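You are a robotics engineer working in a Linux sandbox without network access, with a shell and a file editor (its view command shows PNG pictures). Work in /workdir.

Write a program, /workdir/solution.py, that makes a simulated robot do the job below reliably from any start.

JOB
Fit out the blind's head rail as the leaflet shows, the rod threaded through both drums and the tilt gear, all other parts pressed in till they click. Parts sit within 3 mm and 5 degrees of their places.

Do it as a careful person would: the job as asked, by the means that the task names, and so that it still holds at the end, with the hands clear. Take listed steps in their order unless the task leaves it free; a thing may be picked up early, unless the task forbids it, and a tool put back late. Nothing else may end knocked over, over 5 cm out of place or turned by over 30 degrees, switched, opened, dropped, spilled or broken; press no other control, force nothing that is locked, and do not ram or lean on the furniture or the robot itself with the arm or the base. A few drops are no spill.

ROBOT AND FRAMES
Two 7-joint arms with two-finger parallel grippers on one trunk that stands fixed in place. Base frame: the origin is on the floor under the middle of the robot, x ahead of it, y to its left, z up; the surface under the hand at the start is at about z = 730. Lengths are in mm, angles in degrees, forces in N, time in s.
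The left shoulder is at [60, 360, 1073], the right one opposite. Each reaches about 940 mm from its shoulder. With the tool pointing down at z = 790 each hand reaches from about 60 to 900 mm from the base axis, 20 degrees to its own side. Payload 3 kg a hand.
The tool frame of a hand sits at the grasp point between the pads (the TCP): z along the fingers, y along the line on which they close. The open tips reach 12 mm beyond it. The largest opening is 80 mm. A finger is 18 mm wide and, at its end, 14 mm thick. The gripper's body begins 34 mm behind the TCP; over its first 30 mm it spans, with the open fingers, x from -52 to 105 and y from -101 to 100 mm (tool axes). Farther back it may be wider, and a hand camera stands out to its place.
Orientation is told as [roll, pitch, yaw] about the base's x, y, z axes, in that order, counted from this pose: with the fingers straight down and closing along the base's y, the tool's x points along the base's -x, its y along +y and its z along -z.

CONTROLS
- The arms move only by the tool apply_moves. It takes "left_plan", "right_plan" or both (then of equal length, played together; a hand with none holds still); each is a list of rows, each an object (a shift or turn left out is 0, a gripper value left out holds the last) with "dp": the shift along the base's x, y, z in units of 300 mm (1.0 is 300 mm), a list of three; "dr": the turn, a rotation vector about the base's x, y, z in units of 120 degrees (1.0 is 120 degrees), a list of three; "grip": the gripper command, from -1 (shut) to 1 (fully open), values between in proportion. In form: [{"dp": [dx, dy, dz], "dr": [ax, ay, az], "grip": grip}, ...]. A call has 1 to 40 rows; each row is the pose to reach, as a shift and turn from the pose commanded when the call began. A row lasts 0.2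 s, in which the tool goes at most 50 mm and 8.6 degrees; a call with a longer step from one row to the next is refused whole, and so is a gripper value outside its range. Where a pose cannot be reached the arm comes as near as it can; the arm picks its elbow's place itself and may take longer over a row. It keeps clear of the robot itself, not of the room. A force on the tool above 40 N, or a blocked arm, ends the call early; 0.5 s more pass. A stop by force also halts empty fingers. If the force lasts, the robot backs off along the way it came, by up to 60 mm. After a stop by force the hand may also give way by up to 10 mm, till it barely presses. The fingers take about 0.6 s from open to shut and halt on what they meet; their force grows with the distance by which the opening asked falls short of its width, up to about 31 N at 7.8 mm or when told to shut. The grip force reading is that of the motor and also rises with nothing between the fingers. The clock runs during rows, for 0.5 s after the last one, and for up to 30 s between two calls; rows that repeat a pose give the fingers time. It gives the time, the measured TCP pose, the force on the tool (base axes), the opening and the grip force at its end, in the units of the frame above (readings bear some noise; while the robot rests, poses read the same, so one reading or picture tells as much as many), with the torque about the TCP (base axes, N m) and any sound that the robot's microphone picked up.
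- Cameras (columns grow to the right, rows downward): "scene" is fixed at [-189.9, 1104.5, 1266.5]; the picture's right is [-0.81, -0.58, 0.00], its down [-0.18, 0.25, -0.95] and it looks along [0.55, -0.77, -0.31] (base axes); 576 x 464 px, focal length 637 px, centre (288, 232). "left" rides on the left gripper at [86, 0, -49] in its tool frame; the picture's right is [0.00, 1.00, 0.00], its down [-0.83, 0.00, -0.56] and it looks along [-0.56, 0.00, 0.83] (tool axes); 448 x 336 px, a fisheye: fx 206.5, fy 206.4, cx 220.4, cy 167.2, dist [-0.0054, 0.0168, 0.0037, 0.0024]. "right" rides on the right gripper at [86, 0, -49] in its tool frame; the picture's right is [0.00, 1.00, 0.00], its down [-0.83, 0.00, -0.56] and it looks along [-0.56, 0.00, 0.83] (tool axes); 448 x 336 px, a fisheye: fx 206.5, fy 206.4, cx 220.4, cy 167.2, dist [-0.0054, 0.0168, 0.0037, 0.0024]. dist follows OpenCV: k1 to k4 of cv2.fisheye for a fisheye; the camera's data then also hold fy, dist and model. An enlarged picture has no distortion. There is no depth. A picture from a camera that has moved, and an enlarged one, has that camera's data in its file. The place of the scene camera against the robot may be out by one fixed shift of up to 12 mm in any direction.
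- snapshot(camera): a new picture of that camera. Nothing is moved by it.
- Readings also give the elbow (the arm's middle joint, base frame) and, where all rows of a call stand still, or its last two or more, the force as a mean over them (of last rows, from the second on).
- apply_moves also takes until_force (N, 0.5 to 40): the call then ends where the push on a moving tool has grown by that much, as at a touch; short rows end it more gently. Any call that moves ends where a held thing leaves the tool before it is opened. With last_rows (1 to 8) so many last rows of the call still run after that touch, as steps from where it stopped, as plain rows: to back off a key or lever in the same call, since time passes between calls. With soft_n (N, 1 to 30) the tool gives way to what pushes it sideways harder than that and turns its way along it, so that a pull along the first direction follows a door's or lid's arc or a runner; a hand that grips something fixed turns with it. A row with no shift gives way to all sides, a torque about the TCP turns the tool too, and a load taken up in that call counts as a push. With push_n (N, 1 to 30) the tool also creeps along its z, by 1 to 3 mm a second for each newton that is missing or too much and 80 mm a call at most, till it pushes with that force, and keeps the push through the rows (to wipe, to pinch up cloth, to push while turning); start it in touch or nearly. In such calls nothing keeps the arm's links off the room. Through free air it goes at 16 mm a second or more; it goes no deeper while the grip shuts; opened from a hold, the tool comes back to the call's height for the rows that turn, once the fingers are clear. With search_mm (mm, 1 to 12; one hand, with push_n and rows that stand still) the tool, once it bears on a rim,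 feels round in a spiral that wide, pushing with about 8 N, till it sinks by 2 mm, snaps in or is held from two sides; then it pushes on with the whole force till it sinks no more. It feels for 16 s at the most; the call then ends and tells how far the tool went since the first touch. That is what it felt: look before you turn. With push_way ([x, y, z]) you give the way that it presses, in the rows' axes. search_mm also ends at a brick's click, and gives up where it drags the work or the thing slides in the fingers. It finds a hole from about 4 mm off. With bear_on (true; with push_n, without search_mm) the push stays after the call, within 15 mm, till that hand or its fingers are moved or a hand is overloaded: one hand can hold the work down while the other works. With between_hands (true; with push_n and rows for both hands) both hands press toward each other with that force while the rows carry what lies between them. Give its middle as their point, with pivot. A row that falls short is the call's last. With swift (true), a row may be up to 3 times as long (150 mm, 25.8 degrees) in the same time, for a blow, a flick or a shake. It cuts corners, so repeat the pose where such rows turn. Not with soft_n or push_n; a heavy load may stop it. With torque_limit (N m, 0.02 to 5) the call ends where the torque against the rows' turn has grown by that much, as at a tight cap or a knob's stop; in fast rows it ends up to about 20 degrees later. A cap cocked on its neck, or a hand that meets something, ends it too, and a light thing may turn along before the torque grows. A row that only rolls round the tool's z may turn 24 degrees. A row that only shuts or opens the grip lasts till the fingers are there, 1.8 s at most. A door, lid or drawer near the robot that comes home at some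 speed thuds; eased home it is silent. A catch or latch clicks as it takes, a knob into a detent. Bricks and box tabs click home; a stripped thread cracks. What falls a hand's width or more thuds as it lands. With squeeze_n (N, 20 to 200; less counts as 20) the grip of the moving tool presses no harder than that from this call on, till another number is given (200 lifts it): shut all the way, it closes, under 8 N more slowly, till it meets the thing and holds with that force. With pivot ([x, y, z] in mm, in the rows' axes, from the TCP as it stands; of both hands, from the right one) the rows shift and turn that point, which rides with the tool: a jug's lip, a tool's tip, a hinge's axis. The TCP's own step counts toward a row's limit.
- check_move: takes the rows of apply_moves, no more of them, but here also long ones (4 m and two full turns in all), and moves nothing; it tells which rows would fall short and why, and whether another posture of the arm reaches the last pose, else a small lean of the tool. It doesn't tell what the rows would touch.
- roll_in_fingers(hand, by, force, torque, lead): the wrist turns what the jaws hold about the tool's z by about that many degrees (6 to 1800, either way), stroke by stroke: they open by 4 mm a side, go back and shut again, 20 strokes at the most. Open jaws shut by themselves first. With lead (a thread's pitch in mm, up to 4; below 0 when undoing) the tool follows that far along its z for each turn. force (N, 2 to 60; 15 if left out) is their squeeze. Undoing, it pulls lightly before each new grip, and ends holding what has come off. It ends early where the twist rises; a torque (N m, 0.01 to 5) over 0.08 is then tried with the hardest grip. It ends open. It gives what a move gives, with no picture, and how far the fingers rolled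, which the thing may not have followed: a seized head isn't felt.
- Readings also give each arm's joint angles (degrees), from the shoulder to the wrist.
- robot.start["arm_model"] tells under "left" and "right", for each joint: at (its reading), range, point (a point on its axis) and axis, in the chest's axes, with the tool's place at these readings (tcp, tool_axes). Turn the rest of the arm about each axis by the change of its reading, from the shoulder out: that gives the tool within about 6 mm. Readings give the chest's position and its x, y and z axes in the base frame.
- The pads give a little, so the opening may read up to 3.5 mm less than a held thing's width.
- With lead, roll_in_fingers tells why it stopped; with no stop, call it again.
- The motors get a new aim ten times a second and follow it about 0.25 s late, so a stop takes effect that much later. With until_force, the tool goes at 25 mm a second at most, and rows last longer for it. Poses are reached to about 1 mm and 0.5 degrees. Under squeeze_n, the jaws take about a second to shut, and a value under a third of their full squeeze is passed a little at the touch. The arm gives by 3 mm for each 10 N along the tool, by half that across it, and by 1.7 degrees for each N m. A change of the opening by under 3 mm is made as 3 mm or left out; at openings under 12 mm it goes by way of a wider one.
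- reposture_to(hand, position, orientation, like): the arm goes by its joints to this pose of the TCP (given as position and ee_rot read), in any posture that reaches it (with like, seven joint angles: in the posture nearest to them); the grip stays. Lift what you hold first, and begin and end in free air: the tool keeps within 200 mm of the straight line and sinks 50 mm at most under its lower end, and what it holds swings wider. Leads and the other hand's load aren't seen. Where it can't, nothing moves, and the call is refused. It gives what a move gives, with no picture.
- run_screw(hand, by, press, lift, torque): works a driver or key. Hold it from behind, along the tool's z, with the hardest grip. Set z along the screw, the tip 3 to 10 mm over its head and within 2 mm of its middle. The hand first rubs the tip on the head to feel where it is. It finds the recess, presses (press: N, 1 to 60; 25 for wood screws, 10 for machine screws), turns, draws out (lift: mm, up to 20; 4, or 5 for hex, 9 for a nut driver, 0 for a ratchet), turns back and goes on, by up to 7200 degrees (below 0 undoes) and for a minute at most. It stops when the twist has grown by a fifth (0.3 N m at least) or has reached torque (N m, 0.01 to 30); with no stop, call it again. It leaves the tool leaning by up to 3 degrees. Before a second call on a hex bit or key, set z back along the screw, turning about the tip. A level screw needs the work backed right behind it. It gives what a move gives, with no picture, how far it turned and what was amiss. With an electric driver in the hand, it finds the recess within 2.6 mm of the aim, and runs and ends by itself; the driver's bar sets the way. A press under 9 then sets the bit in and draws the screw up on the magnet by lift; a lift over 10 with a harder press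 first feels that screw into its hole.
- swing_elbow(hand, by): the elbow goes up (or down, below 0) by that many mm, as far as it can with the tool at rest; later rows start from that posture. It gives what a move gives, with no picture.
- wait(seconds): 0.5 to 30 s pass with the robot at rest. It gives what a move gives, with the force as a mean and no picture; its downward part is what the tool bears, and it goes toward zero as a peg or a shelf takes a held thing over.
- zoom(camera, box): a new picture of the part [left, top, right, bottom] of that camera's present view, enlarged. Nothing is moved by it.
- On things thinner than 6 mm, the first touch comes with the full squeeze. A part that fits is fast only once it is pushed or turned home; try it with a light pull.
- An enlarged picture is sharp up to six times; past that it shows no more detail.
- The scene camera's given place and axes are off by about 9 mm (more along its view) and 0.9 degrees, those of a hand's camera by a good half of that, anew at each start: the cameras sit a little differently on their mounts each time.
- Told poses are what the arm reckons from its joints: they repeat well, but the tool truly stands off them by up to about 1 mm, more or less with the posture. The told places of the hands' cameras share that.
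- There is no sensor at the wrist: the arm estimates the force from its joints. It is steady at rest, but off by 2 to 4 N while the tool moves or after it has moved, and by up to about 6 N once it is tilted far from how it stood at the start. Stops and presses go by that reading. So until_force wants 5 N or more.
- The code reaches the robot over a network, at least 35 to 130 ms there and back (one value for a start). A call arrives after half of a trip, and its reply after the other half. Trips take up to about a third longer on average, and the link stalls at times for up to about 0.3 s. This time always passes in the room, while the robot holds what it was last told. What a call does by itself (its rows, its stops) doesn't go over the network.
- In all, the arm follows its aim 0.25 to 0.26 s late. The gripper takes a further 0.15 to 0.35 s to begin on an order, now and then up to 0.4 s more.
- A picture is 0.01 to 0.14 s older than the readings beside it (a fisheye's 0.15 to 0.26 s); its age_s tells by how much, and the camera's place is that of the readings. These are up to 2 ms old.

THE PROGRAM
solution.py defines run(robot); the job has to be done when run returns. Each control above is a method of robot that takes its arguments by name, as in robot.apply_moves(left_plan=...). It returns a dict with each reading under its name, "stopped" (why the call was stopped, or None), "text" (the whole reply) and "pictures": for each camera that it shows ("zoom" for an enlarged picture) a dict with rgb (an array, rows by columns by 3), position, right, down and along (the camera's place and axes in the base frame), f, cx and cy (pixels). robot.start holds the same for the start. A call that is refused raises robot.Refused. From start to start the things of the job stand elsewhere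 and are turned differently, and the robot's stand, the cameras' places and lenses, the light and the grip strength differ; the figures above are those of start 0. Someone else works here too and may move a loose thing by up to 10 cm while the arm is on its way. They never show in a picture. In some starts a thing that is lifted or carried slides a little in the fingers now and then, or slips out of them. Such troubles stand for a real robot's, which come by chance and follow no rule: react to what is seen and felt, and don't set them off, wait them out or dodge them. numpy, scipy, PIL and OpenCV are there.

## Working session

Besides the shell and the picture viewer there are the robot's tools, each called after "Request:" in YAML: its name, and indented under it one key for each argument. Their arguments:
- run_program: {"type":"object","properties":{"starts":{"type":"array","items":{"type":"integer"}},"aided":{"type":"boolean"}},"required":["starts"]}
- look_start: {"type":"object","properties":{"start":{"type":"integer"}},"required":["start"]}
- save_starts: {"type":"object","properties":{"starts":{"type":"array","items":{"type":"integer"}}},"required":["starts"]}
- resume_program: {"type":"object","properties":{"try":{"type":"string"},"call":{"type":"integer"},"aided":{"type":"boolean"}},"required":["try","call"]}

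Start 0 reads:
t: 0.0
left_position: [492.9, 416.3, 1026.6]
left_ee_rot: [0.0, 0.0, 0.0]
left_wrist_force: [0.0, 0.0, 0.0]
left_wrist_torque: [0.0, 0.0, 0.0]
left_opening: 80.0
left_grip_force: 0.1
left_joint angles: [-10.1, -15.9, 2.6, 143.0, 0.9, 52.9, -8.1]
left_elbow: [52.9, 355.1, 1398.9]
right_position: [543.5, -119.2, 1033.8]
right_ee_rot: [0.0, 0.0, 0.1]
right_wrist_force: [0.0, 0.0, 0.0]
right_wrist_torque: [0.0, 0.0, 0.0]
right_opening: 80.0
right_grip_force: 0.1
right_joint angles: [22.3, 0.9, 4.2, 123.1, -0.1, 55.9, 26.4]
right_elbow: [139.1, -320.9, 1387.9]
chest position: [0.1, 0.0, 1073.0]
chest axes: [[1.0, 0.0004, 0.0], [-0.0004, 1.0, 0.0], [0.0, 0.0, 1.0]]
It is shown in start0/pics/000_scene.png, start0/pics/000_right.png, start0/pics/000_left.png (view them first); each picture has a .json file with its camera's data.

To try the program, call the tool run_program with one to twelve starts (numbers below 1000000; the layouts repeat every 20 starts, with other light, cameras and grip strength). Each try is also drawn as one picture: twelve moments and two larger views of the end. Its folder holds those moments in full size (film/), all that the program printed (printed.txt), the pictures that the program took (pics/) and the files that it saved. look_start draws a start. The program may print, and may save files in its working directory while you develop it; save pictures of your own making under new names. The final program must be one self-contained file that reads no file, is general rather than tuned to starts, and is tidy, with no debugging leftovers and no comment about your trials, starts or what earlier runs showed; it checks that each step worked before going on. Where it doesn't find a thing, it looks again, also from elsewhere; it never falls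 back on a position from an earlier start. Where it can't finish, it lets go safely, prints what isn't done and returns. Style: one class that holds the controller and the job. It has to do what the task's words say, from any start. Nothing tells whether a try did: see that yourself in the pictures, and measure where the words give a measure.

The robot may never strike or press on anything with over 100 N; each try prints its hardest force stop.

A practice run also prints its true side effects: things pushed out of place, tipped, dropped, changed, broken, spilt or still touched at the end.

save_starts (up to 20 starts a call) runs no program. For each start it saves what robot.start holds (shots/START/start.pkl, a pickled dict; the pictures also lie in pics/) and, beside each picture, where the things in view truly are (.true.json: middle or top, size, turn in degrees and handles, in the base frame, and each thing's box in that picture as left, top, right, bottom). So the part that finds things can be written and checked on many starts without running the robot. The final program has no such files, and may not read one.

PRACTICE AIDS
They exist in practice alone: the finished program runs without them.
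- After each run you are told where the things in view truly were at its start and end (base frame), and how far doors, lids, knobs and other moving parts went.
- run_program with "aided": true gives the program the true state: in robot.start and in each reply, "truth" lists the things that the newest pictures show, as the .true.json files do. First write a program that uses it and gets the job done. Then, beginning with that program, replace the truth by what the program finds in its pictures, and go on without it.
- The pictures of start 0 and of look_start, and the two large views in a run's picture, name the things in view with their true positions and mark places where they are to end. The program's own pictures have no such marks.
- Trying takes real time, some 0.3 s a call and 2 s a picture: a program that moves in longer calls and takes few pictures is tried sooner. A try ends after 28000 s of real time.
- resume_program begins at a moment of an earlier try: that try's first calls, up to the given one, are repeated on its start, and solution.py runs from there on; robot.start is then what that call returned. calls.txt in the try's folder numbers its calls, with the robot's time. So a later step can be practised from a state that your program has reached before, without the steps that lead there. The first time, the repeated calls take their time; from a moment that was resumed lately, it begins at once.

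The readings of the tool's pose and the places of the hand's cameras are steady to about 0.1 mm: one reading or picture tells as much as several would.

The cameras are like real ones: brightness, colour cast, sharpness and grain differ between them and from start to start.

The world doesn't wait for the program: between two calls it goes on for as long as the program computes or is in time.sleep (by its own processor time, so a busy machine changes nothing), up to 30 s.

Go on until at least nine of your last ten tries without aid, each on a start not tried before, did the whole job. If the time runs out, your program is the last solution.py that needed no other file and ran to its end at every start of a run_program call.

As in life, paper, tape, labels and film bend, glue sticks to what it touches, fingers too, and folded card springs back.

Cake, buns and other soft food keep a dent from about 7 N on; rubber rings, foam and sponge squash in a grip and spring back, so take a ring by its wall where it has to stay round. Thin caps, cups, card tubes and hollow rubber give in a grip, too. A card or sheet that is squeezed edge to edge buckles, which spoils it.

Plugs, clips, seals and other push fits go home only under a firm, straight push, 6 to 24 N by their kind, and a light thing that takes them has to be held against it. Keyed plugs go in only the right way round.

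```bash
cd /workdir; ls -laR . | head -50; cat start0/pics/*.json; nproc; free -g; python3 -V
```

```text
.:
total 16
drwxr-xr-x  4 agent agent 4096 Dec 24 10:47 .
drwxr-xr-x 22 root  root  4096 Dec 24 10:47 ..
drwxr-xr-x  2 agent agent 4096 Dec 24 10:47 pics
drwxr-xr-x  3 agent agent 4096 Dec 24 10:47 start0

./pics:
total 8
drwxr-xr-x 2 agent agent 4096 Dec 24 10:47 .
drwxr-xr-x 4 agent agent 4096 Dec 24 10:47 ..

./start0:
total 12
drwxr-xr-x 3 agent agent 4096 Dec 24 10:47 .
drwxr-xr-x 4 agent agent 4096 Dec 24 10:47 ..
drwxr-xr-x 2 agent agent 4096 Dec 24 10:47 pics

./start0/pics:
total 848
drwxr-xr-x 2 agent agent   4096 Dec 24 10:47 .
drwxr-xr-x 3 agent agent   4096 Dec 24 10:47 ..
-rw-r--r-- 1 agent agent    267 Jan  1  1970 000_left.json
-rw-r--r-- 1 agent agent 228636 Jan  1  1970 000_left.png
-rw-r--r-- 1 agent agent    270 Jan  1  1970 000_right.json
-rw-r--r-- 1 agent agent 236716 Jan  1  1970 000_right.png
-rw-r--r-- 1 agent agent    198 Jan  1  1970 000_scene.json
-rw-r--r-- 1 agent agent 377238 Jan  1  1970 000_scene.png
{"position": [406.4, 416.6, 1075.9], "right": [-0.0007, 1.0, 0.0005], "down": [0.827, 0.0003, 0.5622], "along": [0.5622, 0.0008, -0.827], "f": 206.5, "cx": 220.4, "cy": 167.2, "fy": 206.4, "dist": [-0.0054, 0.0168, 0.0037, 0.0024], "model": "fisheye", "age_s": 0.207}{"position": [457.5, -119.0, 1082.2], "right": [-0.0016, 1.0, 0.0009], "down": [0.8268, 0.0008, 0.5626], "along": [0.5626, 0.0017, -0.8268], "f": 206.5, "cx": 220.4, "cy": 167.2, "fy": 206.4, "dist": [-0.0054, 0.0168, 0.0037, 0.0024], "model": "fisheye", "age_s": 0.218}{"position": [-189.9, 1104.5, 1266.5], "right": [-0.8134, -0.5817, 0.0], "down": [-0.1815, 0.2538, -0.9501], "along": [0.5526, -0.7728, -0.312], "f": 637.4, "cx": 288.0, "cy": 232.0, "age_s": 0.036}2
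               total        used        free      shared  buff/cache   available
Mem:               3           0           3           0           0           3
Swap:              0           0           0
Python 3.13.15
```

View /workdir/start0/pics/000_scene.png

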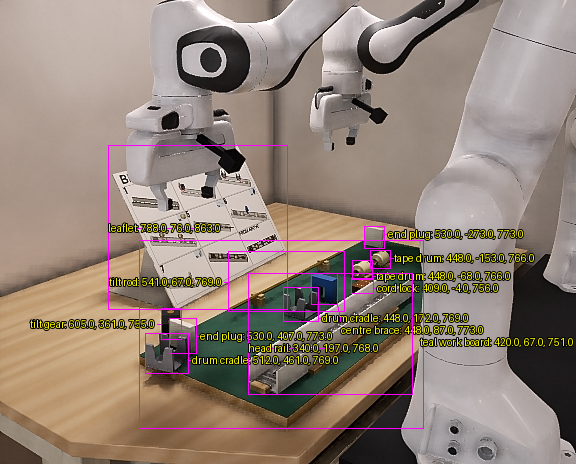

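View /workdir/start0/pics/000_right.png

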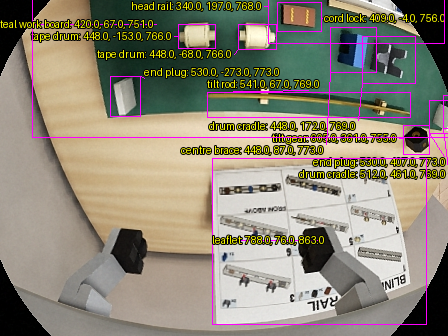

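View /workdir/start0/pics/000_left.png

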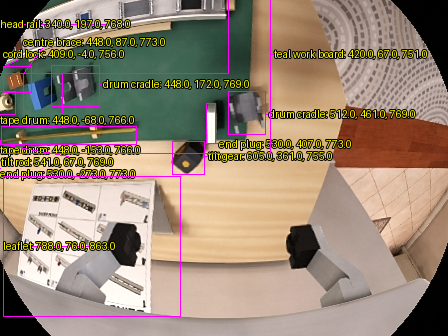

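Request:
save_starts:
  starts: [0,1,2,3,4,5,6,7,8,9,10,11,12,13,14,15,16,17,18,19]

```text
shots/0: start.pkl, pics/000_scene.true.json, pics/000_right.true.json, pics/000_left.true.json
shots/1: start.pkl, pics/000_scene.true.json, pics/000_right.true.json, pics/000_left.true.json
shots/2: start.pkl, pics/000_scene.true.json, pics/000_right.true.json, pics/000_left.true.json
shots/3: start.pkl, pics/000_scene.true.json, pics/000_right.true.json, pics/000_left.true.json
shots/4: start.pkl, pics/000_scene.true.json, pics/000_right.true.json, pics/000_left.true.json
shots/5: start.pkl, pics/000_scene.true.json, pics/000_right.true.json, pics/000_left.true.json
shots/6: start.pkl, pics/000_scene.true.json, pics/000_right.true.json, pics/000_left.true.json
shots/7: start.pkl, pics/000_scene.true.json, pics/000_right.true.json, pics/000_left.true.json
shots/8: start.pkl, pics/000_scene.true.json, pics/000_right.true.json, pics/000_left.true.json
shots/9: start.pkl, pics/000_scene.true.json, pics/000_right.true.json, pics/000_left.true.json
shots/10: start.pkl, pics/000_scene.true.json, pics/000_right.true.json, pics/000_left.true.json
shots/11: start.pkl, pics/000_scene.true.json, pics/000_right.true.json, pics/000_left.true.json
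shots/12: start.pkl, pics/000_scene.true.json, pics/000_right.true.json, pics/000_left.true.json
shots/13: start.pkl, pics/000_scene.true.json, pics/000_right.true.json, pics/000_left.true.json
shots/14: start.pkl, pics/000_scene.true.json, pics/000_right.true.json, pics/000_left.true.json
shots/15: start.pkl, pics/000_scene.true.json, pics/000_right.true.json, pics/000_left.true.json
shots/16: start.pkl, pics/000_scene.true.json, pics/000_right.true.json, pics/000_left.true.json
shots/17: start.pkl, pics/000_scene.true.json, pics/000_right.true.json, pics/000_left.true.json
shots/18: start.pkl, pics/000_scene.true.json, pics/000_right.true.json, pics/000_left.true.json
shots/19: start.pkl, pics/000_scene.true.json, pics/000_right.true.json, pics/000_left.true.json
```

Request:
look_start:
  start: 1

```text
t: 0.0
left_position: [572.0, 372.0, 1020.1]
left_ee_rot: [0.0, 0.1, 0.1]
left_wrist_force: [0.0, 0.0, 0.0]
left_wrist_torque: [0.0, 0.0, 0.0]
left_opening: 80.0
left_grip_force: 0.1
left_joint angles: [-1.7, -2.6, 0.4, 129.6, 0.1, 53.1, -1.2]
left_elbow: [128.1, 361.9, 1392.0]
right_position: [587.9, -164.3, 1049.5]
right_ee_rot: [0.0, 0.0, 0.0]
right_wrist_force: [0.0, 0.0, 0.0]
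right_wrist_torque: [0.0, 0.0, 0.0]
right_opening: 80.0
right_grip_force: 0.0
right_joint angles: [15.5, 3.8, 4.9, 117.1, -0.4, 59.1, 20.6]
right_elbow: [157.2, -325.9, 1383.0]
chest position: [0.1, 0.1, 1073.0]
chest axes: [[1.0, 0.0004, 0.0], [-0.0004, 1.0, 0.0], [0.0, 0.0, 1.0]]
pictures: runs/002_start1/pics/000_scene.png, runs/002_start1/pics/000_right.png, runs/002_start1/pics/000_left.png
```

```bash
cd /workdir; ls -R shots/0 runs; python3 -c "
import json,pickle
print(json.dumps(json.load(open('shots/0/pics/000_scene.true.json'))))
s=pickle.load(open('shots/0/start.pkl','rb'))
for k,v in s.items():
    if k!='pictures': print(k,':',v)
for k,v in s['pictures'].items():
    print(k,{a:(b if a!='rgb' else b.shape) for a,b in v.items()})
"; pip list 2>/dev/null
```

```text
runs:
002_start1

runs/002_start1:
pics

runs/002_start1/pics:
000_left.json
000_left.png
000_right.json
000_right.png
000_scene.json
000_scene.png

shots/0:
pics
start.pkl

shots/0/pics:
000_left.json
000_left.png
000_left.true.json
000_right.json
000_right.png
000_right.true.json
000_scene.json
000_scene.png
000_scene.true.json
{"time_s": 0.0, "things": [{"name": "tape drum", "centre": [448.0, -68.0, 766.0], "size": [50.0, 34.0, 34.0], "yaw": -90.0, "tilt": 0, "foot_top_z": [749.0, 783.0], "box": [352, 260, 372, 279]}, {"name": "tape drum", "centre": [448.0, -153.0, 766.0], "size": [50.0, 34.0, 34.0], "yaw": -90.0, "tilt": 0, "foot_top_z": [749.0, 783.0], "box": [370, 250, 390, 268]}, {"name": "tilt rod", "centre": [541.0, 67.0, 769.0], "size": [418.0, 7.0, 7.0], "yaw": -90.0, "tilt": 15, "foot_top_z": [765.0, 774.0], "box": [228, 251, 344, 311]}, {"name": "cord lock", "centre": [409.0, -4.0, 756.0], "size": [30.0, 50.0, 16.0], "yaw": -178.0, "tilt": 0, "foot_top_z": [748.0, 764.0], "box": [351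, 278, 373, 293]}, {"name": "end plug", "centre": [530.0, 407.0, 773.0], "size": [12.0, 50.0, 50.0], "yaw": -90.0, "tilt": 0, "foot_top_z": [748.0, 798.0], "box": [169, 318, 196, 353]}, {"name": "drum cradle", "centre": [512.0, 461.0, 769.0], "size": [46.0, 50.0, 43.0], "yaw": 104.0, "tilt": 0, "foot_top_z": [748.0, 791.0], "box": [145, 333, 188, 373]}, {"name": "end plug", "centre": [530.0, -273.0, 773.0], "size": [12.0, 50.0, 50.0], "yaw": -90.0, "tilt": 0, "foot_top_z": [748.0, 798.0], "box": [364, 226, 384, 248]}, {"name": "drum cradle", "centre": [448.0, 172.0, 769.0], "size": [46.0, 50.0, 43.0], "yaw": -90.0, "tilt": 0, "foot_top_z": [748.0, 791.0], "box": [283, 287, 318, 321]}, {"name": "tilt gear", "centre": [605.0, 361.0, 755.0], "size": [34.0, 50.0, 50.0], "yaw": -136.0, "tilt": 0, "foot_top_z": [730.0, 780.0], "box": [161, 308, 181, 339]}, {"name": "centre brace", "centre": [448.0, 87.0, 773.0], "size": [20.0, 50.0, 50.0], "yaw": -90.0, "tilt": 0, "foot_top_z": [748.0, 798.0], "box": [311, 273, 337, 304]}, {"name": "teal work board", "centre": [420.0, 67.0, 751.0], "size": [800.0, 310.0, 42.0], "yaw": -90.0, "tilt": 0, "foot_top_z": [730.0, 772.0], "box": [139, 240, 423, 428]}, {"name": "head rail", "centre": [340.0, 197.0, 768.0], "size": [460.0, 57.0, 40.0], "yaw": -90.0, "tilt": 0, "foot_top_z": [748.0, 788.0], "box": [248, 273, 412, 394]}, {"name": "leaflet", "centre": [788.0, 76.0, 863.0], "size": [420.0, 193.0, 265.0], "yaw": -86.0, "tilt": 0, "foot_top_z": [730.0, 995.0], "box": [108, 145, 287, 309]}]}
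stopped : None
text : t: 0.0
left_position: [492.9, 416.3, 1026.6]
left_ee_rot: [0.0, 0.0, 0.0]
left_wrist_force: [0.0, 0.0, 0.0]
left_wrist_torque: [0.0, 0.0, 0.0]
left_opening: 80.0
left_grip_force: 0.1
left_joint angles: [-10.1, -15.9, 2.6, 143.0, 0.9, 52.9, -8.1]
left_elbow: [52.9, 355.1, 1398.9]
right_position: [543.5, -119.2, 1033.8]
right_ee_rot: [0.0, 0.0, 0.1]
right_wrist_force: [0.0, 0.0, 0.0]
right_wrist_torque: [0.0, 0.0, 0.0]
right_opening: 80.0
right_grip_force: 0.1
right_joint angles: [22.3, 0.9, 4.2, 123.1, -0.1, 55.9, 26.4]
right_elbow: [139.1, -320.9, 1387.9]
chest position: [0.1, 0.0, 1073.0]
chest axes: [[1.0, 0.0004, 0.0], [-0.0004, 1.0, 0.0], [0.0, 0.0, 1.0]]
t : 0.0
left_position : [492.9, 416.3, 1026.6]
left_ee_rot : [0.0, 0.0, 0.0]
left_wrist_force : [0.0, 0.0, 0.0]
left_wrist_torque : [0.0, 0.0, 0.0]
left_opening : 80.0
left_grip_force : 0.1
left_joint angles : [-10.1, -15.9, 2.6, 143.0, 0.9, 52.9, -8.1]
left_elbow : [52.9, 355.1, 1398.9]
right_position : [543.5, -119.2, 1033.8]
right_ee_rot : [0.0, 0.0, 0.1]
right_wrist_force : [0.0, 0.0, 0.0]
right_wrist_torque : [0.0, 0.0, 0.0]
right_opening : 80.0
right_grip_force : 0.1
right_joint angles : [22.3, 0.9, 4.2, 123.1, -0.1, 55.9, 26.4]
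right_elbow : [139.1, -320.9, 1387.9]
chest position : [0.1, 0.0, 1073.0]
chest axes : [[1.0, 0.0004, 0.0], [-0.0004, 1.0, 0.0], [0.0, 0.0, 1.0]]
arm_model : {'left': {'at': [-10.09, -15.93, 2.64, 143.03, 0.92, 52.88, -8.1], 'range': [[-164.0, 164.0], [-99.0, 99.0], [-164.0, 164.0], [6.0, 174.0], [-164.0, 164.0], [-33.0, 179.0], [-209.0, 119.0]], 'point': [[60.0, 360.0, 0.0], [60.0, 360.0, 0.0], [-25.4, 344.8, 303.9], [53.3, 355.0, 326.5], [406.0, 403.8, 160.6], [406.0, 403.8, 160.6], [493.1, 416.2, 53.6]], 'axis': [[0.0, 0.0, -1.0], [-0.1751, 0.9845, 0.0], [0.2702, 0.0481, -0.9616], [-0.1313, 0.9913, 0.0126], [-0.7895, -0.1123, 0.6034], [-0.1409, 0.99, -0.0002], [-0.0001, 0.0001, 1.0]], 'slides': [False, False, False, False, False, False, False], 'tcp': [493.1, 416.2, -46.4], 'tool_axes': [[-1.0, 0.0, -0.0001], [0.0, 1.0, -0.0001], [0.0001, -0.0001, -1.0]]}, 'right': {'at': [22.25, 0.93, 4.21, 123.15, -0.07, 55.89, 26.44], 'range': [[-164.0, 164.0], [-99.0, 99.0], [-164.0, 164.0], [6.0, 174.0], [-164.0, 164.0], [-33.0, 179.0], [-209.0, 119.0]], 'point': [[60.0, -360.0, 0.0], [60.0, -360.0, 0.0], [64.8, -358.0, 316.0], [138.6, -321.3, 314.6], [464.7, -158.9, 167.8], [464.7, -158.9, 167.8], [543.5, -119.6, 60.8]], 'axis': [[0.0, 0.0, 1.0], [-0.3786, 0.9255, 0.0], [0.0151, 0.0062, 0.9999], [-0.4455, 0.8953, 0.0012], [0.7412, 0.3696, -0.5603], [-0.4461, 0.895, 0.0002], [0.0005, 0.0004, -1.0]], 'slides': [False, False, False, False, False, False, False], 'tcp': [543.5, -119.5, -39.2], 'tool_axes': [[-1.0, -0.0009, -0.0005], [-0.0009, 1.0, 0.0004], [0.0005, 0.0004, -1.0]]}}
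scene {'position': array([-189.9, 1104.5, 1266.5]), 'right': array([-0.8134, -0.5817,  0.    ]), 'down': array([-0.1815,  0.2538, -0.9501]), 'along': array([ 0.5526, -0.7728, -0.312 ]), 'f': 637.4, 'cx': 288.0, 'cy': 232.0, 'age_s': 0.036, 'rgb': (464, 576, 3)}
right {'position': array([ 457.5, -119. , 1082.2]), 'right': array([-1.6e-03,  1.0e+00,  9.0e-04]), 'down': array([8.268e-01, 8.000e-04, 5.626e-01]), 'along': array([ 0.5626,  0.0017, -0.8268]), 'f': 206.5, 'cx': 220.4, 'cy': 167.2, 'fy': 206.4, 'dist': array([-0.0054,  0.0168,  0.0037,  0.0024]), 'model': 'fisheye', 'age_s': 0.218, 'rgb': (336, 448, 3)}
left {'position': array([ 406.4,  416.6, 1075.9]), 'right': array([-7.e-04,  1.e+00,  5.e-04]), 'down': array([8.270e-01, 3.000e-04, 5.622e-01]), 'along': array([ 5.622e-01,  8.000e-04, -8.270e-01]), 'f': 206.5, 'cx': 220.4, 'cy': 167.2, 'fy': 206.4, 'dist': array([-0.0054,  0.0168,  0.0037,  0.0024]), 'model': 'fisheye', 'age_s': 0.207, 'rgb': (336, 448, 3)}
```

```bash
cd /workdir; python3 -c "
import json,pickle,glob
for i in range(20):
    d={}
    for c in ['scene','left','right']:
        for t in json.load(open(f'shots/{i}/pics/000_{c}.true.json'))['things']:
            d[(t['name'],tuple(t['centre']))]=t
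    s=pickle.load(open(f'shots/{i}/start.pkl','rb'))
    print('---',i,s['left_position'],s['right_position'],s['pictures']['scene']['position'])
    for k in sorted(d):
        t=d[k]; print('  ',t['name'],t['centre'],t['size'],t['yaw'],t['tilt'],t['foot_top_z'], {a:b for a,b in t.items() if a not in ('name','centre','size','yaw','tilt','foot_top_z','box')} or '')
"
```

```text
--- 0 [492.9, 416.3, 1026.6] [543.5, -119.2, 1033.8] [-189.9 1104.5 1266.5]
   centre brace [448.0, 87.0, 773.0] [20.0, 50.0, 50.0] -90.0 0 [748.0, 798.0] 
   cord lock [409.0, -4.0, 756.0] [30.0, 50.0, 16.0] -178.0 0 [748.0, 764.0] 
   drum cradle [448.0, 172.0, 769.0] [46.0, 50.0, 43.0] -90.0 0 [748.0, 791.0] 
   drum cradle [512.0, 461.0, 769.0] [46.0, 50.0, 43.0] 104.0 0 [748.0, 791.0] 
   end plug [530.0, -273.0, 773.0] [12.0, 50.0, 50.0] -90.0 0 [748.0, 798.0] 
   end plug [530.0, 407.0, 773.0] [12.0, 50.0, 50.0] -90.0 0 [748.0, 798.0] 
   head rail [340.0, 197.0, 768.0] [460.0, 57.0, 40.0] -90.0 0 [748.0, 788.0] 
   leaflet [788.0, 76.0, 863.0] [420.0, 193.0, 265.0] -86.0 0 [730.0, 995.0] 
   tape drum [448.0, -153.0, 766.0] [50.0, 34.0, 34.0] -90.0 0 [749.0, 783.0] 
   tape drum [448.0, -68.0, 766.0] [50.0, 34.0, 34.0] -90.0 0 [749.0, 783.0] 
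   teal work board [420.0, 67.0, 751.0] [800.0, 310.0, 42.0] -90.0 0 [730.0, 772.0] 
   tilt gear [605.0, 361.0, 755.0] [34.0, 50.0, 50.0] -136.0 0 [730.0, 780.0] 
   tilt rod [541.0, 67.0, 769.0] [418.0, 7.0, 7.0] -90.0 15 [765.0, 774.0] 
--- 1 [572.0, 372.0, 1020.1] [587.9, -164.3, 1049.5] [  43.4 1193.9 1237.1]
   centre brace [498.0, 37.0, 773.0] [20.0, 50.0, 50.0] -90.0 0 [748.0, 798.0] 
   cord lock [416.0, -216.0, 756.0] [30.0, 50.0, 16.0] -59.0 0 [748.0, 764.0] 
   drum cradle [478.0, 112.0, 769.0] [46.0, 50.0, 43.0] -99.0 0 [748.0, 791.0] 
   drum cradle [541.0, 441.0, 760.0] [46.0, 50.0, 43.0] 10.0 32 [729.0, 792.0] 
   end plug [580.0, -323.0, 773.0] [12.0, 50.0, 50.0] -90.0 0 [748.0, 798.0] 
   end plug [580.0, 357.0, 773.0] [12.0, 50.0, 50.0] -90.0 0 [748.0, 798.0] 
   head rail [390.0, 147.0, 768.0] [460.0, 57.0, 40.0] -90.0 0 [748.0, 788.0] 
   leaflet [850.0, 87.0, 863.0] [420.0, 193.0, 265.0] -92.0 0 [730.0, 995.0] 
   tape drum [498.0, -203.0, 766.0] [50.0, 34.0, 34.0] -90.0 0 [749.0, 783.0] 
   tape drum [498.0, -118.0, 766.0] [50.0, 34.0, 34.0] -90.0 0 [749.0, 783.0] 
   teal work board [470.0, 17.0, 751.0] [800.0, 310.0, 42.0] -90.0 0 [730.0, 772.0] 
   tilt gear [569.0, 303.0, 773.0] [34.0, 50.0, 50.0] 47.0 0 [748.0, 798.0] 
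   tilt rod [591.0, 17.0, 769.0] [418.0, 7.0, 7.0] -90.0 15 [765.0, 774.0] 
--- 2 [616.9, 242.6, 1059.5] [575.5, -352.7, 1027.1] [ 116.3  721.8 1117.4]
   centre brace [448.0, -63.0, 773.0] [20.0, 50.0, 50.0] -90.0 0 [748.0, 798.0] 
   cord lock [372.0, -337.0, 756.0] [30.0, 50.0, 16.0] 174.0 0 [748.0, 764.0] 
   drum cradle [433.0, 186.0, 769.0] [46.0, 50.0, 43.0] -167.0 0 [748.0, 791.0] 
   drum cradle [474.0, 102.0, 769.0] [46.0, 50.0, 43.0] -103.0 0 [748.0, 791.0] 
   end plug [530.0, -423.0, 773.0] [12.0, 50.0, 50.0] -90.0 0 [748.0, 798.0] 
   end plug [530.0, 257.0, 773.0] [12.0, 50.0, 50.0] -90.0 0 [748.0, 798.0] 
   leaflet [741.0, -148.0, 863.0] [420.0, 193.0, 265.0] -95.0 0 [730.0, 995.0] 
   tape drum [448.0, -303.0, 766.0] [50.0, 34.0, 34.0] -90.0 0 [749.0, 783.0] 
   tape drum [448.0, -218.0, 766.0] [50.0, 34.0, 34.0] -90.0 0 [749.0, 783.0] 
   teal work board [420.0, -83.0, 751.0] [800.0, 310.0, 42.0] -90.0 0 [730.0, 772.0] 
   tilt gear [609.0, 249.0, 755.0] [34.0, 50.0, 50.0] 90.0 0 [730.0, 780.0] 
   tilt rod [541.0, -83.0, 769.0] [418.0, 7.0, 7.0] -90.0 15 [765.0, 774.0] 
--- 3 [479.2, 247.9, 1002.3] [644.4, -166.4, 1015.9] [ 296.1  864.1 1265.1]
   centre brace [498.0, 37.0, 773.0] [20.0, 50.0, 50.0] -90.0 0 [748.0, 798.0] 
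   cord lock [425.0, -189.0, 756.0] [30.0, 50.0, 16.0] 62.0 0 [748.0, 764.0] 
   drum cradle [522.0, 153.0, 769.0] [46.0, 50.0, 43.0] -56.0 0 [748.0, 791.0] 
   drum cradle [603.0, 433.0, 764.0] [46.0, 50.0, 43.0] 49.0 29 [729.0, 799.0] 
   end plug [580.0, -323.0, 773.0] [12.0, 50.0, 50.0] -90.0 0 [748.0, 798.0] 
   end plug [580.0, 357.0, 773.0] [12.0, 50.0, 50.0] -90.0 0 [748.0, 798.0] 
   head rail [390.0, 147.0, 768.0] [460.0, 57.0, 40.0] -90.0 0 [748.0, 788.0] 
   leaflet [841.0, -1.0, 863.0] [420.0, 193.0, 265.0] -100.0 0 [730.0, 995.0] 
   tape drum [498.0, -203.0, 766.0] [50.0, 34.0, 34.0] -90.0 0 [749.0, 783.0] 
   tape drum [498.0, -118.0, 766.0] [50.0, 34.0, 34.0] -90.0 0 [749.0, 783.0] 
   teal work board [470.0, 17.0, 751.0] [800.0, 310.0, 42.0] -90.0 0 [730.0, 772.0] 
   tilt gear [683.0, 269.0, 755.0] [34.0, 50.0, 50.0] -110.0 0 [730.0, 780.0] 
   tilt rod [591.0, 17.0, 769.0] [418.0, 7.0, 7.0] -90.0 15 [765.0, 774.0] 
--- 4 [616.0, 105.8, 1047.1] [512.5, -361.4, 1024.6] [  93.7  572.2 1237.1]
   centre brace [498.0, -63.0, 773.0] [20.0, 50.0, 50.0] -90.0 0 [748.0, 798.0] 
   cord lock [398.0, -295.0, 756.0] [30.0, 50.0, 16.0] 122.0 0 [748.0, 764.0] 
   drum cradle [485.0, 46.0, 769.0] [46.0, 50.0, 43.0] 55.0 0 [748.0, 791.0] 
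   drum cradle [490.0, 209.0, 769.0] [46.0, 50.0, 43.0] 66.0 0 [748.0, 791.0] 
   end plug [580.0, -423.0, 773.0] [12.0, 50.0, 50.0] -90.0 0 [748.0, 798.0] 
   end plug [580.0, 257.0, 773.0] [12.0, 50.0, 50.0] -90.0 0 [748.0, 798.0] 
   head rail [390.0, 47.0, 768.0] [460.0, 57.0, 40.0] -90.0 0 [748.0, 788.0] 
   leaflet [827.0, -12.0, 863.0] [420.0, 193.0, 265.0] -72.0 0 [730.0, 995.0] 
   tape drum [498.0, -303.0, 766.0] [50.0, 34.0, 34.0] -90.0 0 [749.0, 783.0] 
   tape drum [498.0, -218.0, 766.0] [50.0, 34.0, 34.0] -90.0 0 [749.0, 783.0] 
   teal work board [470.0, -83.0, 751.0] [800.0, 310.0, 42.0] -90.0 0 [730.0, 772.0] 
   tilt gear [677.0, -55.0, 747.0] [34.0, 50.0, 50.0] -138.0 90 [730.0, 764.0] 
   tilt rod [591.0, -83.0, 769.0] [418.0, 7.0, 7.0] -90.0 15 [765.0, 774.0] 
--- 5 [436.0, 270.8, 1078.4] [602.9, -169.5, 1039.5] [ 214.9  820.9 1284.9]
   centre brace [448.0, 37.0, 773.0] [20.0, 50.0, 50.0] -90.0 0 [748.0, 798.0] 
   cord lock [365.0, -236.0, 756.0] [30.0, 50.0, 16.0] 8.0 0 [748.0, 764.0] 
   drum cradle [414.0, 96.0, 769.0] [46.0, 50.0, 43.0] 30.0 0 [748.0, 791.0] 
   drum cradle [455.0, -26.0, 769.0] [46.0, 50.0, 43.0] -144.0 0 [748.0, 791.0] 
   end plug [530.0, -323.0, 773.0] [12.0, 50.0, 50.0] -90.0 0 [748.0, 798.0] 
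   end plug [530.0, 357.0, 773.0] [12.0, 50.0, 50.0] -90.0 0 [748.0, 798.0] 
   head rail [340.0, 147.0, 768.0] [460.0, 57.0, 40.0] -90.0 0 [748.0, 788.0] 
   leaflet [708.0, 20.0, 863.0] [420.0, 193.0, 265.0] -93.0 0 [730.0, 995.0] 
   tape drum [448.0, -203.0, 766.0] [50.0, 34.0, 34.0] -90.0 0 [749.0, 783.0] 
   tape drum [448.0, -118.0, 766.0] [50.0, 34.0, 34.0] -90.0 0 [749.0, 783.0] 
   teal work board [420.0, 17.0, 751.0] [800.0, 310.0, 42.0] -90.0 0 [730.0, 772.0] 
   tilt gear [611.0, 375.0, 755.0] [34.0, 50.0, 50.0] -97.0 0 [730.0, 780.0] 
   tilt rod [541.0, 17.0, 769.0] [418.0, 7.0, 7.0] -90.0 15 [765.0, 774.0] 
--- 6 [585.4, 203.2, 1051.7] [528.2, -159.7, 1016.0] [ 240.1  828.  1276. ]
   centre brace [448.0, -13.0, 773.0] [20.0, 50.0, 50.0] -90.0 0 [748.0, 798.0] 
   cord lock [412.0, -77.0, 756.0] [30.0, 50.0, 16.0] 111.0 0 [748.0, 764.0] 
   drum cradle [455.0, 99.0, 769.0] [46.0, 50.0, 43.0] -109.0 0 [748.0, 791.0] 
   drum cradle [574.0, 392.0, 760.0] [46.0, 50.0, 43.0] -180.0 27 [729.0, 790.0] 
   end plug [530.0, -373.0, 773.0] [12.0, 50.0, 50.0] -90.0 0 [748.0, 798.0] 
   end plug [530.0, 307.0, 773.0] [12.0, 50.0, 50.0] -90.0 0 [748.0, 798.0] 
   head rail [340.0, 97.0, 768.0] [460.0, 57.0, 40.0] -90.0 0 [748.0, 788.0] 
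   leaflet [754.0, -119.0, 863.0] [420.0, 193.0, 265.0] -93.0 0 [730.0, 995.0] 
   tape drum [448.0, -253.0, 766.0] [50.0, 34.0, 34.0] -90.0 0 [749.0, 783.0] 
   tape drum [448.0, -168.0, 766.0] [50.0, 34.0, 34.0] -90.0 0 [749.0, 783.0] 
   teal work board [420.0, -33.0, 751.0] [800.0, 310.0, 42.0] -90.0 0 [730.0, 772.0] 
   tilt gear [625.0, 269.0, 755.0] [34.0, 50.0, 50.0] 146.0 0 [730.0, 780.0] 
   tilt rod [541.0, -33.0, 769.0] [418.0, 7.0, 7.0] -90.0 15 [765.0, 774.0] 
--- 7 [478.5, 79.9, 1022.8] [477.3, -300.5, 1025.5] [ -85.2  910.2 1431.6]
   centre brace [548.0, -113.0, 773.0] [20.0, 50.0, 50.0] -90.0 0 [748.0, 798.0] 
   cord lock [464.0, -369.0, 756.0] [30.0, 50.0, 16.0] 124.0 0 [748.0, 764.0] 
   drum cradle [519.0, -33.0, 769.0] [46.0, 50.0, 43.0] -175.0 0 [748.0, 791.0] 
   drum cradle [596.0, 289.0, 762.0] [46.0, 50.0, 43.0] -47.0 23 [729.0, 795.0] 
   end plug [630.0, -473.0, 773.0] [12.0, 50.0, 50.0] -90.0 0 [748.0, 798.0] 
   end plug [630.0, 207.0, 773.0] [12.0, 50.0, 50.0] -90.0 0 [748.0, 798.0] 
   head rail [440.0, -3.0, 768.0] [460.0, 57.0, 40.0] -90.0 0 [748.0, 788.0] 
   tape drum [548.0, -353.0, 766.0] [50.0, 34.0, 34.0] -90.0 0 [749.0, 783.0] 
   tape drum [548.0, -268.0, 766.0] [50.0, 34.0, 34.0] -90.0 0 [749.0, 783.0] 
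   teal work board [520.0, -133.0, 751.0] [800.0, 310.0, 42.0] -90.0 0 [730.0, 772.0] 
   tilt gear [715.0, 80.0, 747.0] [34.0, 50.0, 50.0] 94.0 90 [730.0, 764.0] 
   tilt rod [641.0, -133.0, 769.0] [418.0, 7.0, 7.0] -90.0 15 [765.0, 774.0] 
--- 8 [637.6, 252.4, 1068.2] [585.0, -243.5, 1015.1] [-100.2  901.9 1400.7]
   centre brace [498.0, -63.0, 773.0] [20.0, 50.0, 50.0] -90.0 0 [748.0, 798.0] 
   cord lock [428.0, -279.0, 756.0] [30.0, 50.0, 16.0] 86.0 0 [748.0, 764.0] 
   drum cradle [473.0, 199.0, 769.0] [46.0, 50.0, 43.0] 75.0 0 [748.0, 791.0] 
   drum cradle [514.0, 43.0, 769.0] [46.0, 50.0, 43.0] -16.0 0 [748.0, 791.0] 
   end plug [580.0, -423.0, 773.0] [12.0, 50.0, 50.0] -90.0 0 [748.0, 798.0] 
   end plug [580.0, 257.0, 773.0] [12.0, 50.0, 50.0] -90.0 0 [748.0, 798.0] 
   head rail [390.0, 47.0, 768.0] [460.0, 57.0, 40.0] -90.0 0 [748.0, 788.0] 
   leaflet [781.0, -116.0, 863.0] [420.0, 193.0, 265.0] -82.0 0 [730.0, 995.0] 
   tape drum [498.0, -303.0, 766.0] [50.0, 34.0, 34.0] -90.0 0 [749.0, 783.0] 
   tape drum [498.0, -218.0, 766.0] [50.0, 34.0, 34.0] -90.0 0 [749.0, 783.0] 
   teal work board [470.0, -83.0, 751.0] [800.0, 310.0, 42.0] -90.0 0 [730.0, 772.0] 
   tilt gear [652.0, 237.0, 755.0] [34.0, 50.0, 50.0] 172.0 0 [730.0, 780.0] 
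   tilt rod [591.0, -83.0, 769.0] [418.0, 7.0, 7.0] -90.0 15 [765.0, 774.0] 
--- 9 [570.2, 293.2, 1060.3] [575.8, -202.3, 1088.9] [  89.4  847.2 1069.3]
   centre brace [448.0, -13.0, 773.0] [20.0, 50.0, 50.0] -90.0 0 [748.0, 798.0] 
   cord lock [441.0, -380.0, 756.0] [30.0, 50.0, 16.0] 107.0 0 [748.0, 764.0] 
   drum cradle [433.0, 178.0, 769.0] [46.0, 50.0, 43.0] -131.0 0 [748.0, 791.0] 
   drum cradle [521.0, 403.0, 758.0] [46.0, 50.0, 43.0] -63.0 25 [729.0, 788.0] 
   end plug [530.0, -373.0, 773.0] [12.0, 50.0, 50.0] -90.0 0 [748.0, 798.0] 
   end plug [530.0, 307.0, 773.0] [12.0, 50.0, 50.0] -90.0 0 [748.0, 798.0] 
   head rail [340.0, 97.0, 768.0] [460.0, 57.0, 40.0] -90.0 0 [748.0, 788.0] 
   leaflet [764.0, -18.0, 863.0] [420.0, 193.0, 265.0] -93.0 0 [730.0, 995.0] 
   tape drum [448.0, -253.0, 766.0] [50.0, 34.0, 34.0] -90.0 0 [749.0, 783.0] 
   tape drum [448.0, -168.0, 766.0] [50.0, 34.0, 34.0] -90.0 0 [749.0, 783.0] 
   teal work board [420.0, -33.0, 751.0] [800.0, 310.0, 42.0] -90.0 0 [730.0, 772.0] 
   tilt gear [607.0, 237.0, 755.0] [34.0, 50.0, 50.0] -70.0 0 [730.0, 780.0] 
   tilt rod [541.0, -33.0, 769.0] [418.0, 7.0, 7.0] -90.0 15 [765.0, 774.0] 
--- 10 [649.9, 218.3, 1005.7] [461.0, -231.9, 1014.3] [  68.   674.1 1121. ]
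   centre brace [598.0, -63.0, 773.0] [20.0, 50.0, 50.0] -90.0 0 [748.0, 798.0] 
   cord lock [584.0, -113.0, 756.0] [30.0, 50.0, 16.0] 12.0 0 [748.0, 764.0] 
   drum cradle [622.0, 178.0, 769.0] [46.0, 50.0, 43.0] 49.0 0 [748.0, 791.0] 
   drum cradle [756.0, 325.0, 759.0] [46.0, 50.0, 43.0] -10.0 26 [729.0, 788.0] 
   end plug [680.0, -423.0, 773.0] [12.0, 50.0, 50.0] -90.0 0 [748.0, 798.0] 
   end plug [680.0, 257.0, 773.0] [12.0, 50.0, 50.0] -90.0 0 [748.0, 798.0] 
   head rail [490.0, 47.0, 768.0] [460.0, 57.0, 40.0] -90.0 0 [748.0, 788.0] 
   tape drum [598.0, -303.0, 766.0] [50.0, 34.0, 34.0] -90.0 0 [749.0, 783.0] 
   tape drum [598.0, -218.0, 766.0] [50.0, 34.0, 34.0] -90.0 0 [749.0, 783.0] 
   teal work board [570.0, -83.0, 751.0] [800.0, 310.0, 42.0] -90.0 0 [730.0, 772.0] 
   tilt gear [757.0, 136.0, 755.0] [34.0, 50.0, 50.0] -171.0 0 [730.0, 780.0] 
   tilt rod [691.0, -83.0, 769.0] [418.0, 7.0, 7.0] -90.0 15 [765.0, 774.0] 
--- 11 [540.2, 415.1, 1061.9] [672.8, -190.5, 1058.5] [ 150.1  824.5 1255. ]
   centre brace [498.0, 87.0, 773.0] [20.0, 50.0, 50.0] -90.0 0 [748.0, 798.0] 
   cord lock [504.0, 27.0, 756.0] [30.0, 50.0, 16.0] -84.0 0 [748.0, 764.0] 
   drum cradle [489.0, 200.0, 769.0] [46.0, 50.0, 43.0] 50.0 0 [748.0, 791.0] 
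   drum cradle [491.0, 422.0, 769.0] [46.0, 50.0, 43.0] 8.0 0 [748.0, 791.0] 
   end plug [580.0, -273.0, 773.0] [12.0, 50.0, 50.0] -90.0 0 [748.0, 798.0] 
   end plug [580.0, 407.0, 773.0] [12.0, 50.0, 50.0] -90.0 0 [748.0, 798.0] 
   head rail [390.0, 197.0, 768.0] [460.0, 57.0, 40.0] -90.0 0 [748.0, 788.0] 
   leaflet [804.0, 1.0, 863.0] [420.0, 193.0, 265.0] -94.0 0 [730.0, 995.0] 
   tape drum [498.0, -153.0, 766.0] [50.0, 34.0, 34.0] -90.0 0 [749.0, 783.0] 
   tape drum [498.0, -68.0, 766.0] [50.0, 34.0, 34.0] -90.0 0 [749.0, 783.0] 
   tilt gear [672.0, 381.0, 755.0] [34.0, 50.0, 50.0] 37.0 0 [730.0, 780.0] 
   tilt rod [591.0, 67.0, 769.0] [418.0, 7.0, 7.0] -90.0 15 [765.0, 774.0] 
--- 12 [530.0, 241.1, 1087.2] [603.7, -242.1, 1020.2] [ 293.7  814.8 1080.9]
   centre brace [448.0, -13.0, 773.0] [20.0, 50.0, 50.0] -90.0 0 [748.0, 798.0] 
   cord lock [442.0, 170.0, 756.0] [30.0, 50.0, 16.0] 120.0 0 [748.0, 764.0] 
   drum cradle [426.0, 244.0, 769.0] [46.0, 50.0, 43.0] 119.0 0 [748.0, 791.0] 
   drum cradle [465.0, 46.0, 769.0] [46.0, 50.0, 43.0] 14.0 0 [748.0, 791.0] 
   end plug [530.0, -373.0, 773.0] [12.0, 50.0, 50.0] -90.0 0 [748.0, 798.0] 
   end plug [530.0, 307.0, 773.0] [12.0, 50.0, 50.0] -90.0 0 [748.0, 798.0] 
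   head rail [340.0, 97.0, 768.0] [460.0, 57.0, 40.0] -90.0 0 [748.0, 788.0] 
   leaflet [793.0, 10.0, 863.0] [420.0, 193.0, 265.0] -103.0 0 [730.0, 995.0] 
   tape drum [448.0, -253.0, 766.0] [50.0, 34.0, 34.0] -90.0 0 [749.0, 783.0] 
   tape drum [448.0, -168.0, 766.0] [50.0, 34.0, 34.0] -90.0 0 [749.0, 783.0] 
   teal work board [420.0, -33.0, 751.0] [800.0, 310.0, 42.0] -90.0 0 [730.0, 772.0] 
   tilt gear [614.0, 239.0, 755.0] [34.0, 50.0, 50.0] -114.0 0 [730.0, 780.0] 
   tilt rod [541.0, -33.0, 769.0] [418.0, 7.0, 7.0] -90.0 15 [765.0, 774.0] 
--- 13 [592.3, 351.9, 1048.4] [534.5, -196.1, 1095.4] [ 156.8  866.2 1076.8]
   centre brace [448.0, 37.0, 773.0] [20.0, 50.0, 50.0] -90.0 0 [748.0, 798.0] 
   cord lock [402.0, -20.0, 756.0] [30.0, 50.0, 16.0] 10.0 0 [748.0, 764.0] 
   drum cradle [448.0, 190.0, 769.0] [46.0, 50.0, 43.0] -118.0 0 [748.0, 791.0] 
   drum cradle [483.0, 409.0, 769.0] [46.0, 50.0, 43.0] 51.0 0 [748.0, 791.0] 
   end plug [530.0, -323.0, 773.0] [12.0, 50.0, 50.0] -90.0 0 [748.0, 798.0] 
   end plug [530.0, 357.0, 773.0] [12.0, 50.0, 50.0] -90.0 0 [748.0, 798.0] 
   head rail [340.0, 147.0, 768.0] [460.0, 57.0, 40.0] -90.0 0 [748.0, 788.0] 
   leaflet [771.0, 76.0, 863.0] [420.0, 193.0, 265.0] -107.0 0 [730.0, 995.0] 
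   tape drum [448.0, -203.0, 766.0] [50.0, 34.0, 34.0] -90.0 0 [749.0, 783.0] 
   tape drum [448.0, -118.0, 766.0] [50.0, 34.0, 34.0] -90.0 0 [749.0, 783.0] 
   teal work board [420.0, 17.0, 751.0] [800.0, 310.0, 42.0] -90.0 0 [730.0, 772.0] 
   tilt gear [507.0, 307.0, 773.0] [34.0, 50.0, 50.0] 89.0 0 [748.0, 798.0] 
   tilt rod [541.0, 17.0, 769.0] [418.0, 7.0, 7.0] -90.0 15 [765.0, 774.0] 
--- 14 [516.5, 200.7, 992.4] [475.9, -228.6, 1091.8] [ 172.9  863.3 1057.5]
   centre brace [498.0, -13.0, 773.0] [20.0, 50.0, 50.0] -90.0 0 [748.0, 798.0] 
   cord lock [512.0, -357.0, 756.0] [30.0, 50.0, 16.0] -28.0 0 [748.0, 764.0] 
   drum cradle [491.0, 140.0, 769.0] [46.0, 50.0, 43.0] 146.0 0 [748.0, 791.0] 
   drum cradle [507.0, 386.0, 762.0] [46.0, 50.0, 43.0] -168.0 29 [729.0, 795.0] 
   end plug [580.0, -373.0, 773.0] [12.0, 50.0, 50.0] -90.0 0 [748.0, 798.0] 
   end plug [580.0, 307.0, 773.0] [12.0, 50.0, 50.0] -90.0 0 [748.0, 798.0] 
   head rail [390.0, 97.0, 768.0] [460.0, 57.0, 40.0] -90.0 0 [748.0, 788.0] 
   leaflet [779.0, -125.0, 863.0] [420.0, 193.0, 265.0] -88.0 0 [730.0, 995.0] 
   tape drum [498.0, -253.0, 766.0] [50.0, 34.0, 34.0] -90.0 0 [749.0, 783.0] 
   tape drum [498.0, -168.0, 766.0] [50.0, 34.0, 34.0] -90.0 0 [749.0, 783.0] 
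   teal work board [470.0, -33.0, 751.0] [800.0, 310.0, 42.0] -90.0 0 [730.0, 772.0] 
   tilt gear [622.0, 255.0, 773.0] [34.0, 50.0, 50.0] 100.0 0 [748.0, 798.0] 
   tilt rod [591.0, -33.0, 769.0] [418.0, 7.0, 7.0] -90.0 15 [765.0, 774.0] 
--- 15 [558.4, 215.1, 1018.8] [592.5, -188.7, 1030.8] [ 254.1  757.9 1118.9]
   centre brace [498.0, -13.0, 773.0] [20.0, 50.0, 50.0] -90.0 0 [748.0, 798.0] 
   cord lock [431.0, -181.0, 756.0] [30.0, 50.0, 16.0] 38.0 0 [748.0, 764.0] 
   drum cradle [484.0, 208.0, 769.0] [46.0, 50.0, 43.0] -168.0 0 [748.0, 791.0] 
   drum cradle [511.0, 62.0, 769.0] [46.0, 50.0, 43.0] 149.0 0 [748.0, 791.0] 
   end plug [580.0, -373.0, 773.0] [12.0, 50.0, 50.0] -90.0 0 [748.0, 798.0] 
   end plug [580.0, 307.0, 773.0] [12.0, 50.0, 50.0] -90.0 0 [748.0, 798.0] 
   head rail [390.0, 97.0, 768.0] [460.0, 57.0, 40.0] -90.0 0 [748.0, 788.0] 
   leaflet [834.0, -60.0, 863.0] [420.0, 193.0, 265.0] -91.0 0 [730.0, 995.0] 
   tape drum [498.0, -253.0, 766.0] [50.0, 34.0, 34.0] -90.0 0 [749.0, 783.0] 
   tape drum [498.0, -168.0, 766.0] [50.0, 34.0, 34.0] -90.0 0 [749.0, 783.0] 
   teal work board [470.0, -33.0, 751.0] [800.0, 310.0, 42.0] -90.0 0 [730.0, 772.0] 
   tilt gear [597.0, 260.0, 773.0] [34.0, 50.0, 50.0] 94.0 0 [748.0, 798.0] 
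   tilt rod [591.0, -33.0, 769.0] [418.0, 7.0, 7.0] -90.0 15 [765.0, 774.0] 
--- 16 [513.7, 325.2, 1035.8] [489.9, -177.4, 1035.1] [ -69.8  774.5 1057.6]
   centre brace [498.0, 37.0, 773.0] [20.0, 50.0, 50.0] -90.0 0 [748.0, 798.0] 
   cord lock [403.0, -171.0, 756.0] [30.0, 50.0, 16.0] 166.0 0 [748.0, 764.0] 
   drum cradle [482.0, 105.0, 769.0] [46.0, 50.0, 43.0] -30.0 0 [748.0, 791.0] 
   drum cradle [550.0, 466.0, 753.0] [46.0, 50.0, 43.0] 73.0 90 [730.0, 776.0] 
   end plug [580.0, -323.0, 773.0] [12.0, 50.0, 50.0] -90.0 0 [748.0, 798.0] 
   end plug [580.0, 357.0, 773.0] [12.0, 50.0, 50.0] -90.0 0 [748.0, 798.0] 
   head rail [390.0, 147.0, 768.0] [460.0, 57.0, 40.0] -90.0 0 [748.0, 788.0] 
   tape drum [498.0, -203.0, 766.0] [50.0, 34.0, 34.0] -90.0 0 [749.0, 783.0] 
   tape drum [498.0, -118.0, 766.0] [50.0, 34.0, 34.0] -90.0 0 [749.0, 783.0] 
   teal work board [470.0, 17.0, 751.0] [800.0, 310.0, 42.0] -90.0 0 [730.0, 772.0] 
   tilt gear [654.0, 252.0, 755.0] [34.0, 50.0, 50.0] 80.0 0 [730.0, 780.0] 
   tilt rod [591.0, 17.0, 769.0] [418.0, 7.0, 7.0] -90.0 15 [765.0, 774.0] 
--- 17 [559.3, 220.7, 1022.0] [593.7, -232.6, 1046.0] [ 141.4  -33.  1736.4]
   centre brace [448.0, -13.0, 773.0] [20.0, 50.0, 50.0] -90.0 0 [748.0, 798.0] 
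   cord lock [432.0, -92.0, 756.0] [30.0, 50.0, 16.0] 28.0 0 [748.0, 764.0] 
   drum cradle [427.0, 165.0, 769.0] [46.0, 50.0, 43.0] 140.0 0 [748.0, 791.0] 
   drum cradle [454.0, 311.0, 769.0] [46.0, 50.0, 43.0] -55.0 0 [748.0, 791.0] 
   end plug [530.0, -373.0, 773.0] [12.0, 50.0, 50.0] -90.0 0 [748.0, 798.0] 
   end plug [530.0, 307.0, 773.0] [12.0, 50.0, 50.0] -90.0 0 [748.0, 798.0] 
   head rail [340.0, 97.0, 768.0] [460.0, 57.0, 40.0] -90.0 0 [748.0, 788.0] 
   leaflet [792.0, 15.0, 863.0] [420.0, 193.0, 265.0] -71.0 0 [730.0, 995.0] 
   tape drum [448.0, -253.0, 766.0] [50.0, 34.0, 34.0] -90.0 0 [749.0, 783.0] 
   tape drum [448.0, -168.0, 766.0] [50.0, 34.0, 34.0] -90.0 0 [749.0, 783.0] 
   teal work board [420.0, -33.0, 751.0] [800.0, 310.0, 42.0] -90.0 0 [730.0, 772.0] 
   tilt gear [566.0, 261.0, 773.0] [34.0, 50.0, 50.0] 74.0 0 [748.0, 798.0] 
   tilt rod [541.0, -33.0, 769.0] [418.0, 7.0, 7.0] -90.0 15 [765.0, 774.0] 
--- 18 [516.5, 345.9, 1042.2] [657.1, -147.2, 1077.7] [ -71.4 1101.8 1221.1]
   centre brace [448.0, 87.0, 773.0] [20.0, 50.0, 50.0] -90.0 0 [748.0, 798.0] 
   cord lock [455.0, 206.0, 756.0] [30.0, 50.0, 16.0] 131.0 0 [748.0, 764.0] 
   drum cradle [390.0, -122.0, 769.0] [46.0, 50.0, 43.0] -167.0 0 [748.0, 791.0] 
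   drum cradle [470.0, 324.0, 769.0] [46.0, 50.0, 43.0] -23.0 0 [748.0, 791.0] 
   end plug [530.0, -273.0, 773.0] [12.0, 50.0, 50.0] -90.0 0 [748.0, 798.0] 
   end plug [530.0, 407.0, 773.0] [12.0, 50.0, 50.0] -90.0 0 [748.0, 798.0] 
   head rail [340.0, 197.0, 768.0] [460.0, 57.0, 40.0] -90.0 0 [748.0, 788.0] 
   leaflet [793.0, 98.0, 863.0] [420.0, 193.0, 265.0] -87.0 0 [730.0, 995.0] 
   tape drum [448.0, -153.0, 766.0] [50.0, 34.0, 34.0] -90.0 0 [749.0, 783.0] 
   tape drum [448.0, -68.0, 766.0] [50.0, 34.0, 34.0] -90.0 0 [749.0, 783.0] 
   teal work board [420.0, 67.0, 751.0] [800.0, 310.0, 42.0] -90.0 0 [730.0, 772.0] 
   tilt gear [605.0, 59.0, 755.0] [34.0, 50.0, 50.0] -35.0 0 [730.0, 780.0] 
   tilt rod [541.0, 67.0, 769.0] [418.0, 7.0, 7.0] -90.0 15 [765.0, 774.0] 
--- 19 [471.7, 209.9, 999.4] [505.5, -120.2, 1020.3] [ 147.9  816.8 1242.7]
   centre brace [598.0, 37.0, 773.0] [20.0, 50.0, 50.0] -90.0 0 [748.0, 798.0] 
   cord lock [562.0, -26.0, 756.0] [30.0, 50.0, 16.0] 47.0 0 [748.0, 764.0] 
   drum cradle [622.0, 96.0, 769.0] [46.0, 50.0, 43.0] 85.0 0 [748.0, 791.0] 
   drum cradle [642.0, 445.0, 759.0] [46.0, 50.0, 43.0] -96.0 28 [729.0, 789.0] 
   end plug [680.0, -323.0, 773.0] [12.0, 50.0, 50.0] -90.0 0 [748.0, 798.0] 
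   end plug [680.0, 357.0, 773.0] [12.0, 50.0, 50.0] -90.0 0 [748.0, 798.0] 
   head rail [490.0, 147.0, 768.0] [460.0, 57.0, 40.0] -90.0 0 [748.0, 788.0] 
   tape drum [598.0, -203.0, 766.0] [50.0, 34.0, 34.0] -90.0 0 [749.0, 783.0] 
   tape drum [598.0, -118.0, 766.0] [50.0, 34.0, 34.0] -90.0 0 [749.0, 783.0] 
   teal work board [570.0, 17.0, 751.0] [800.0, 310.0, 42.0] -90.0 0 [730.0, 772.0] 
   tilt gear [674.0, 266.0, 773.0] [34.0, 50.0, 50.0] -69.0 0 [748.0, 798.0] 
   tilt rod [691.0, 17.0, 769.0] [418.0, 7.0, 7.0] -90.0 15 [765.0, 774.0] 
```

```bash
cd /workdir; python3 -c "
from PIL import Image
for part in range(2):
    W=Image.new('RGB',(576*3,464*3))
    for k in range(9):
        i=part*9+k
        W.paste(Image.open(f'shots/{i}/pics/000_scene.png'),(576*(k%3),464*(k//3)))
    W.save(f'/tmp/m{part}.png')
"
```

```text
(no output)
```

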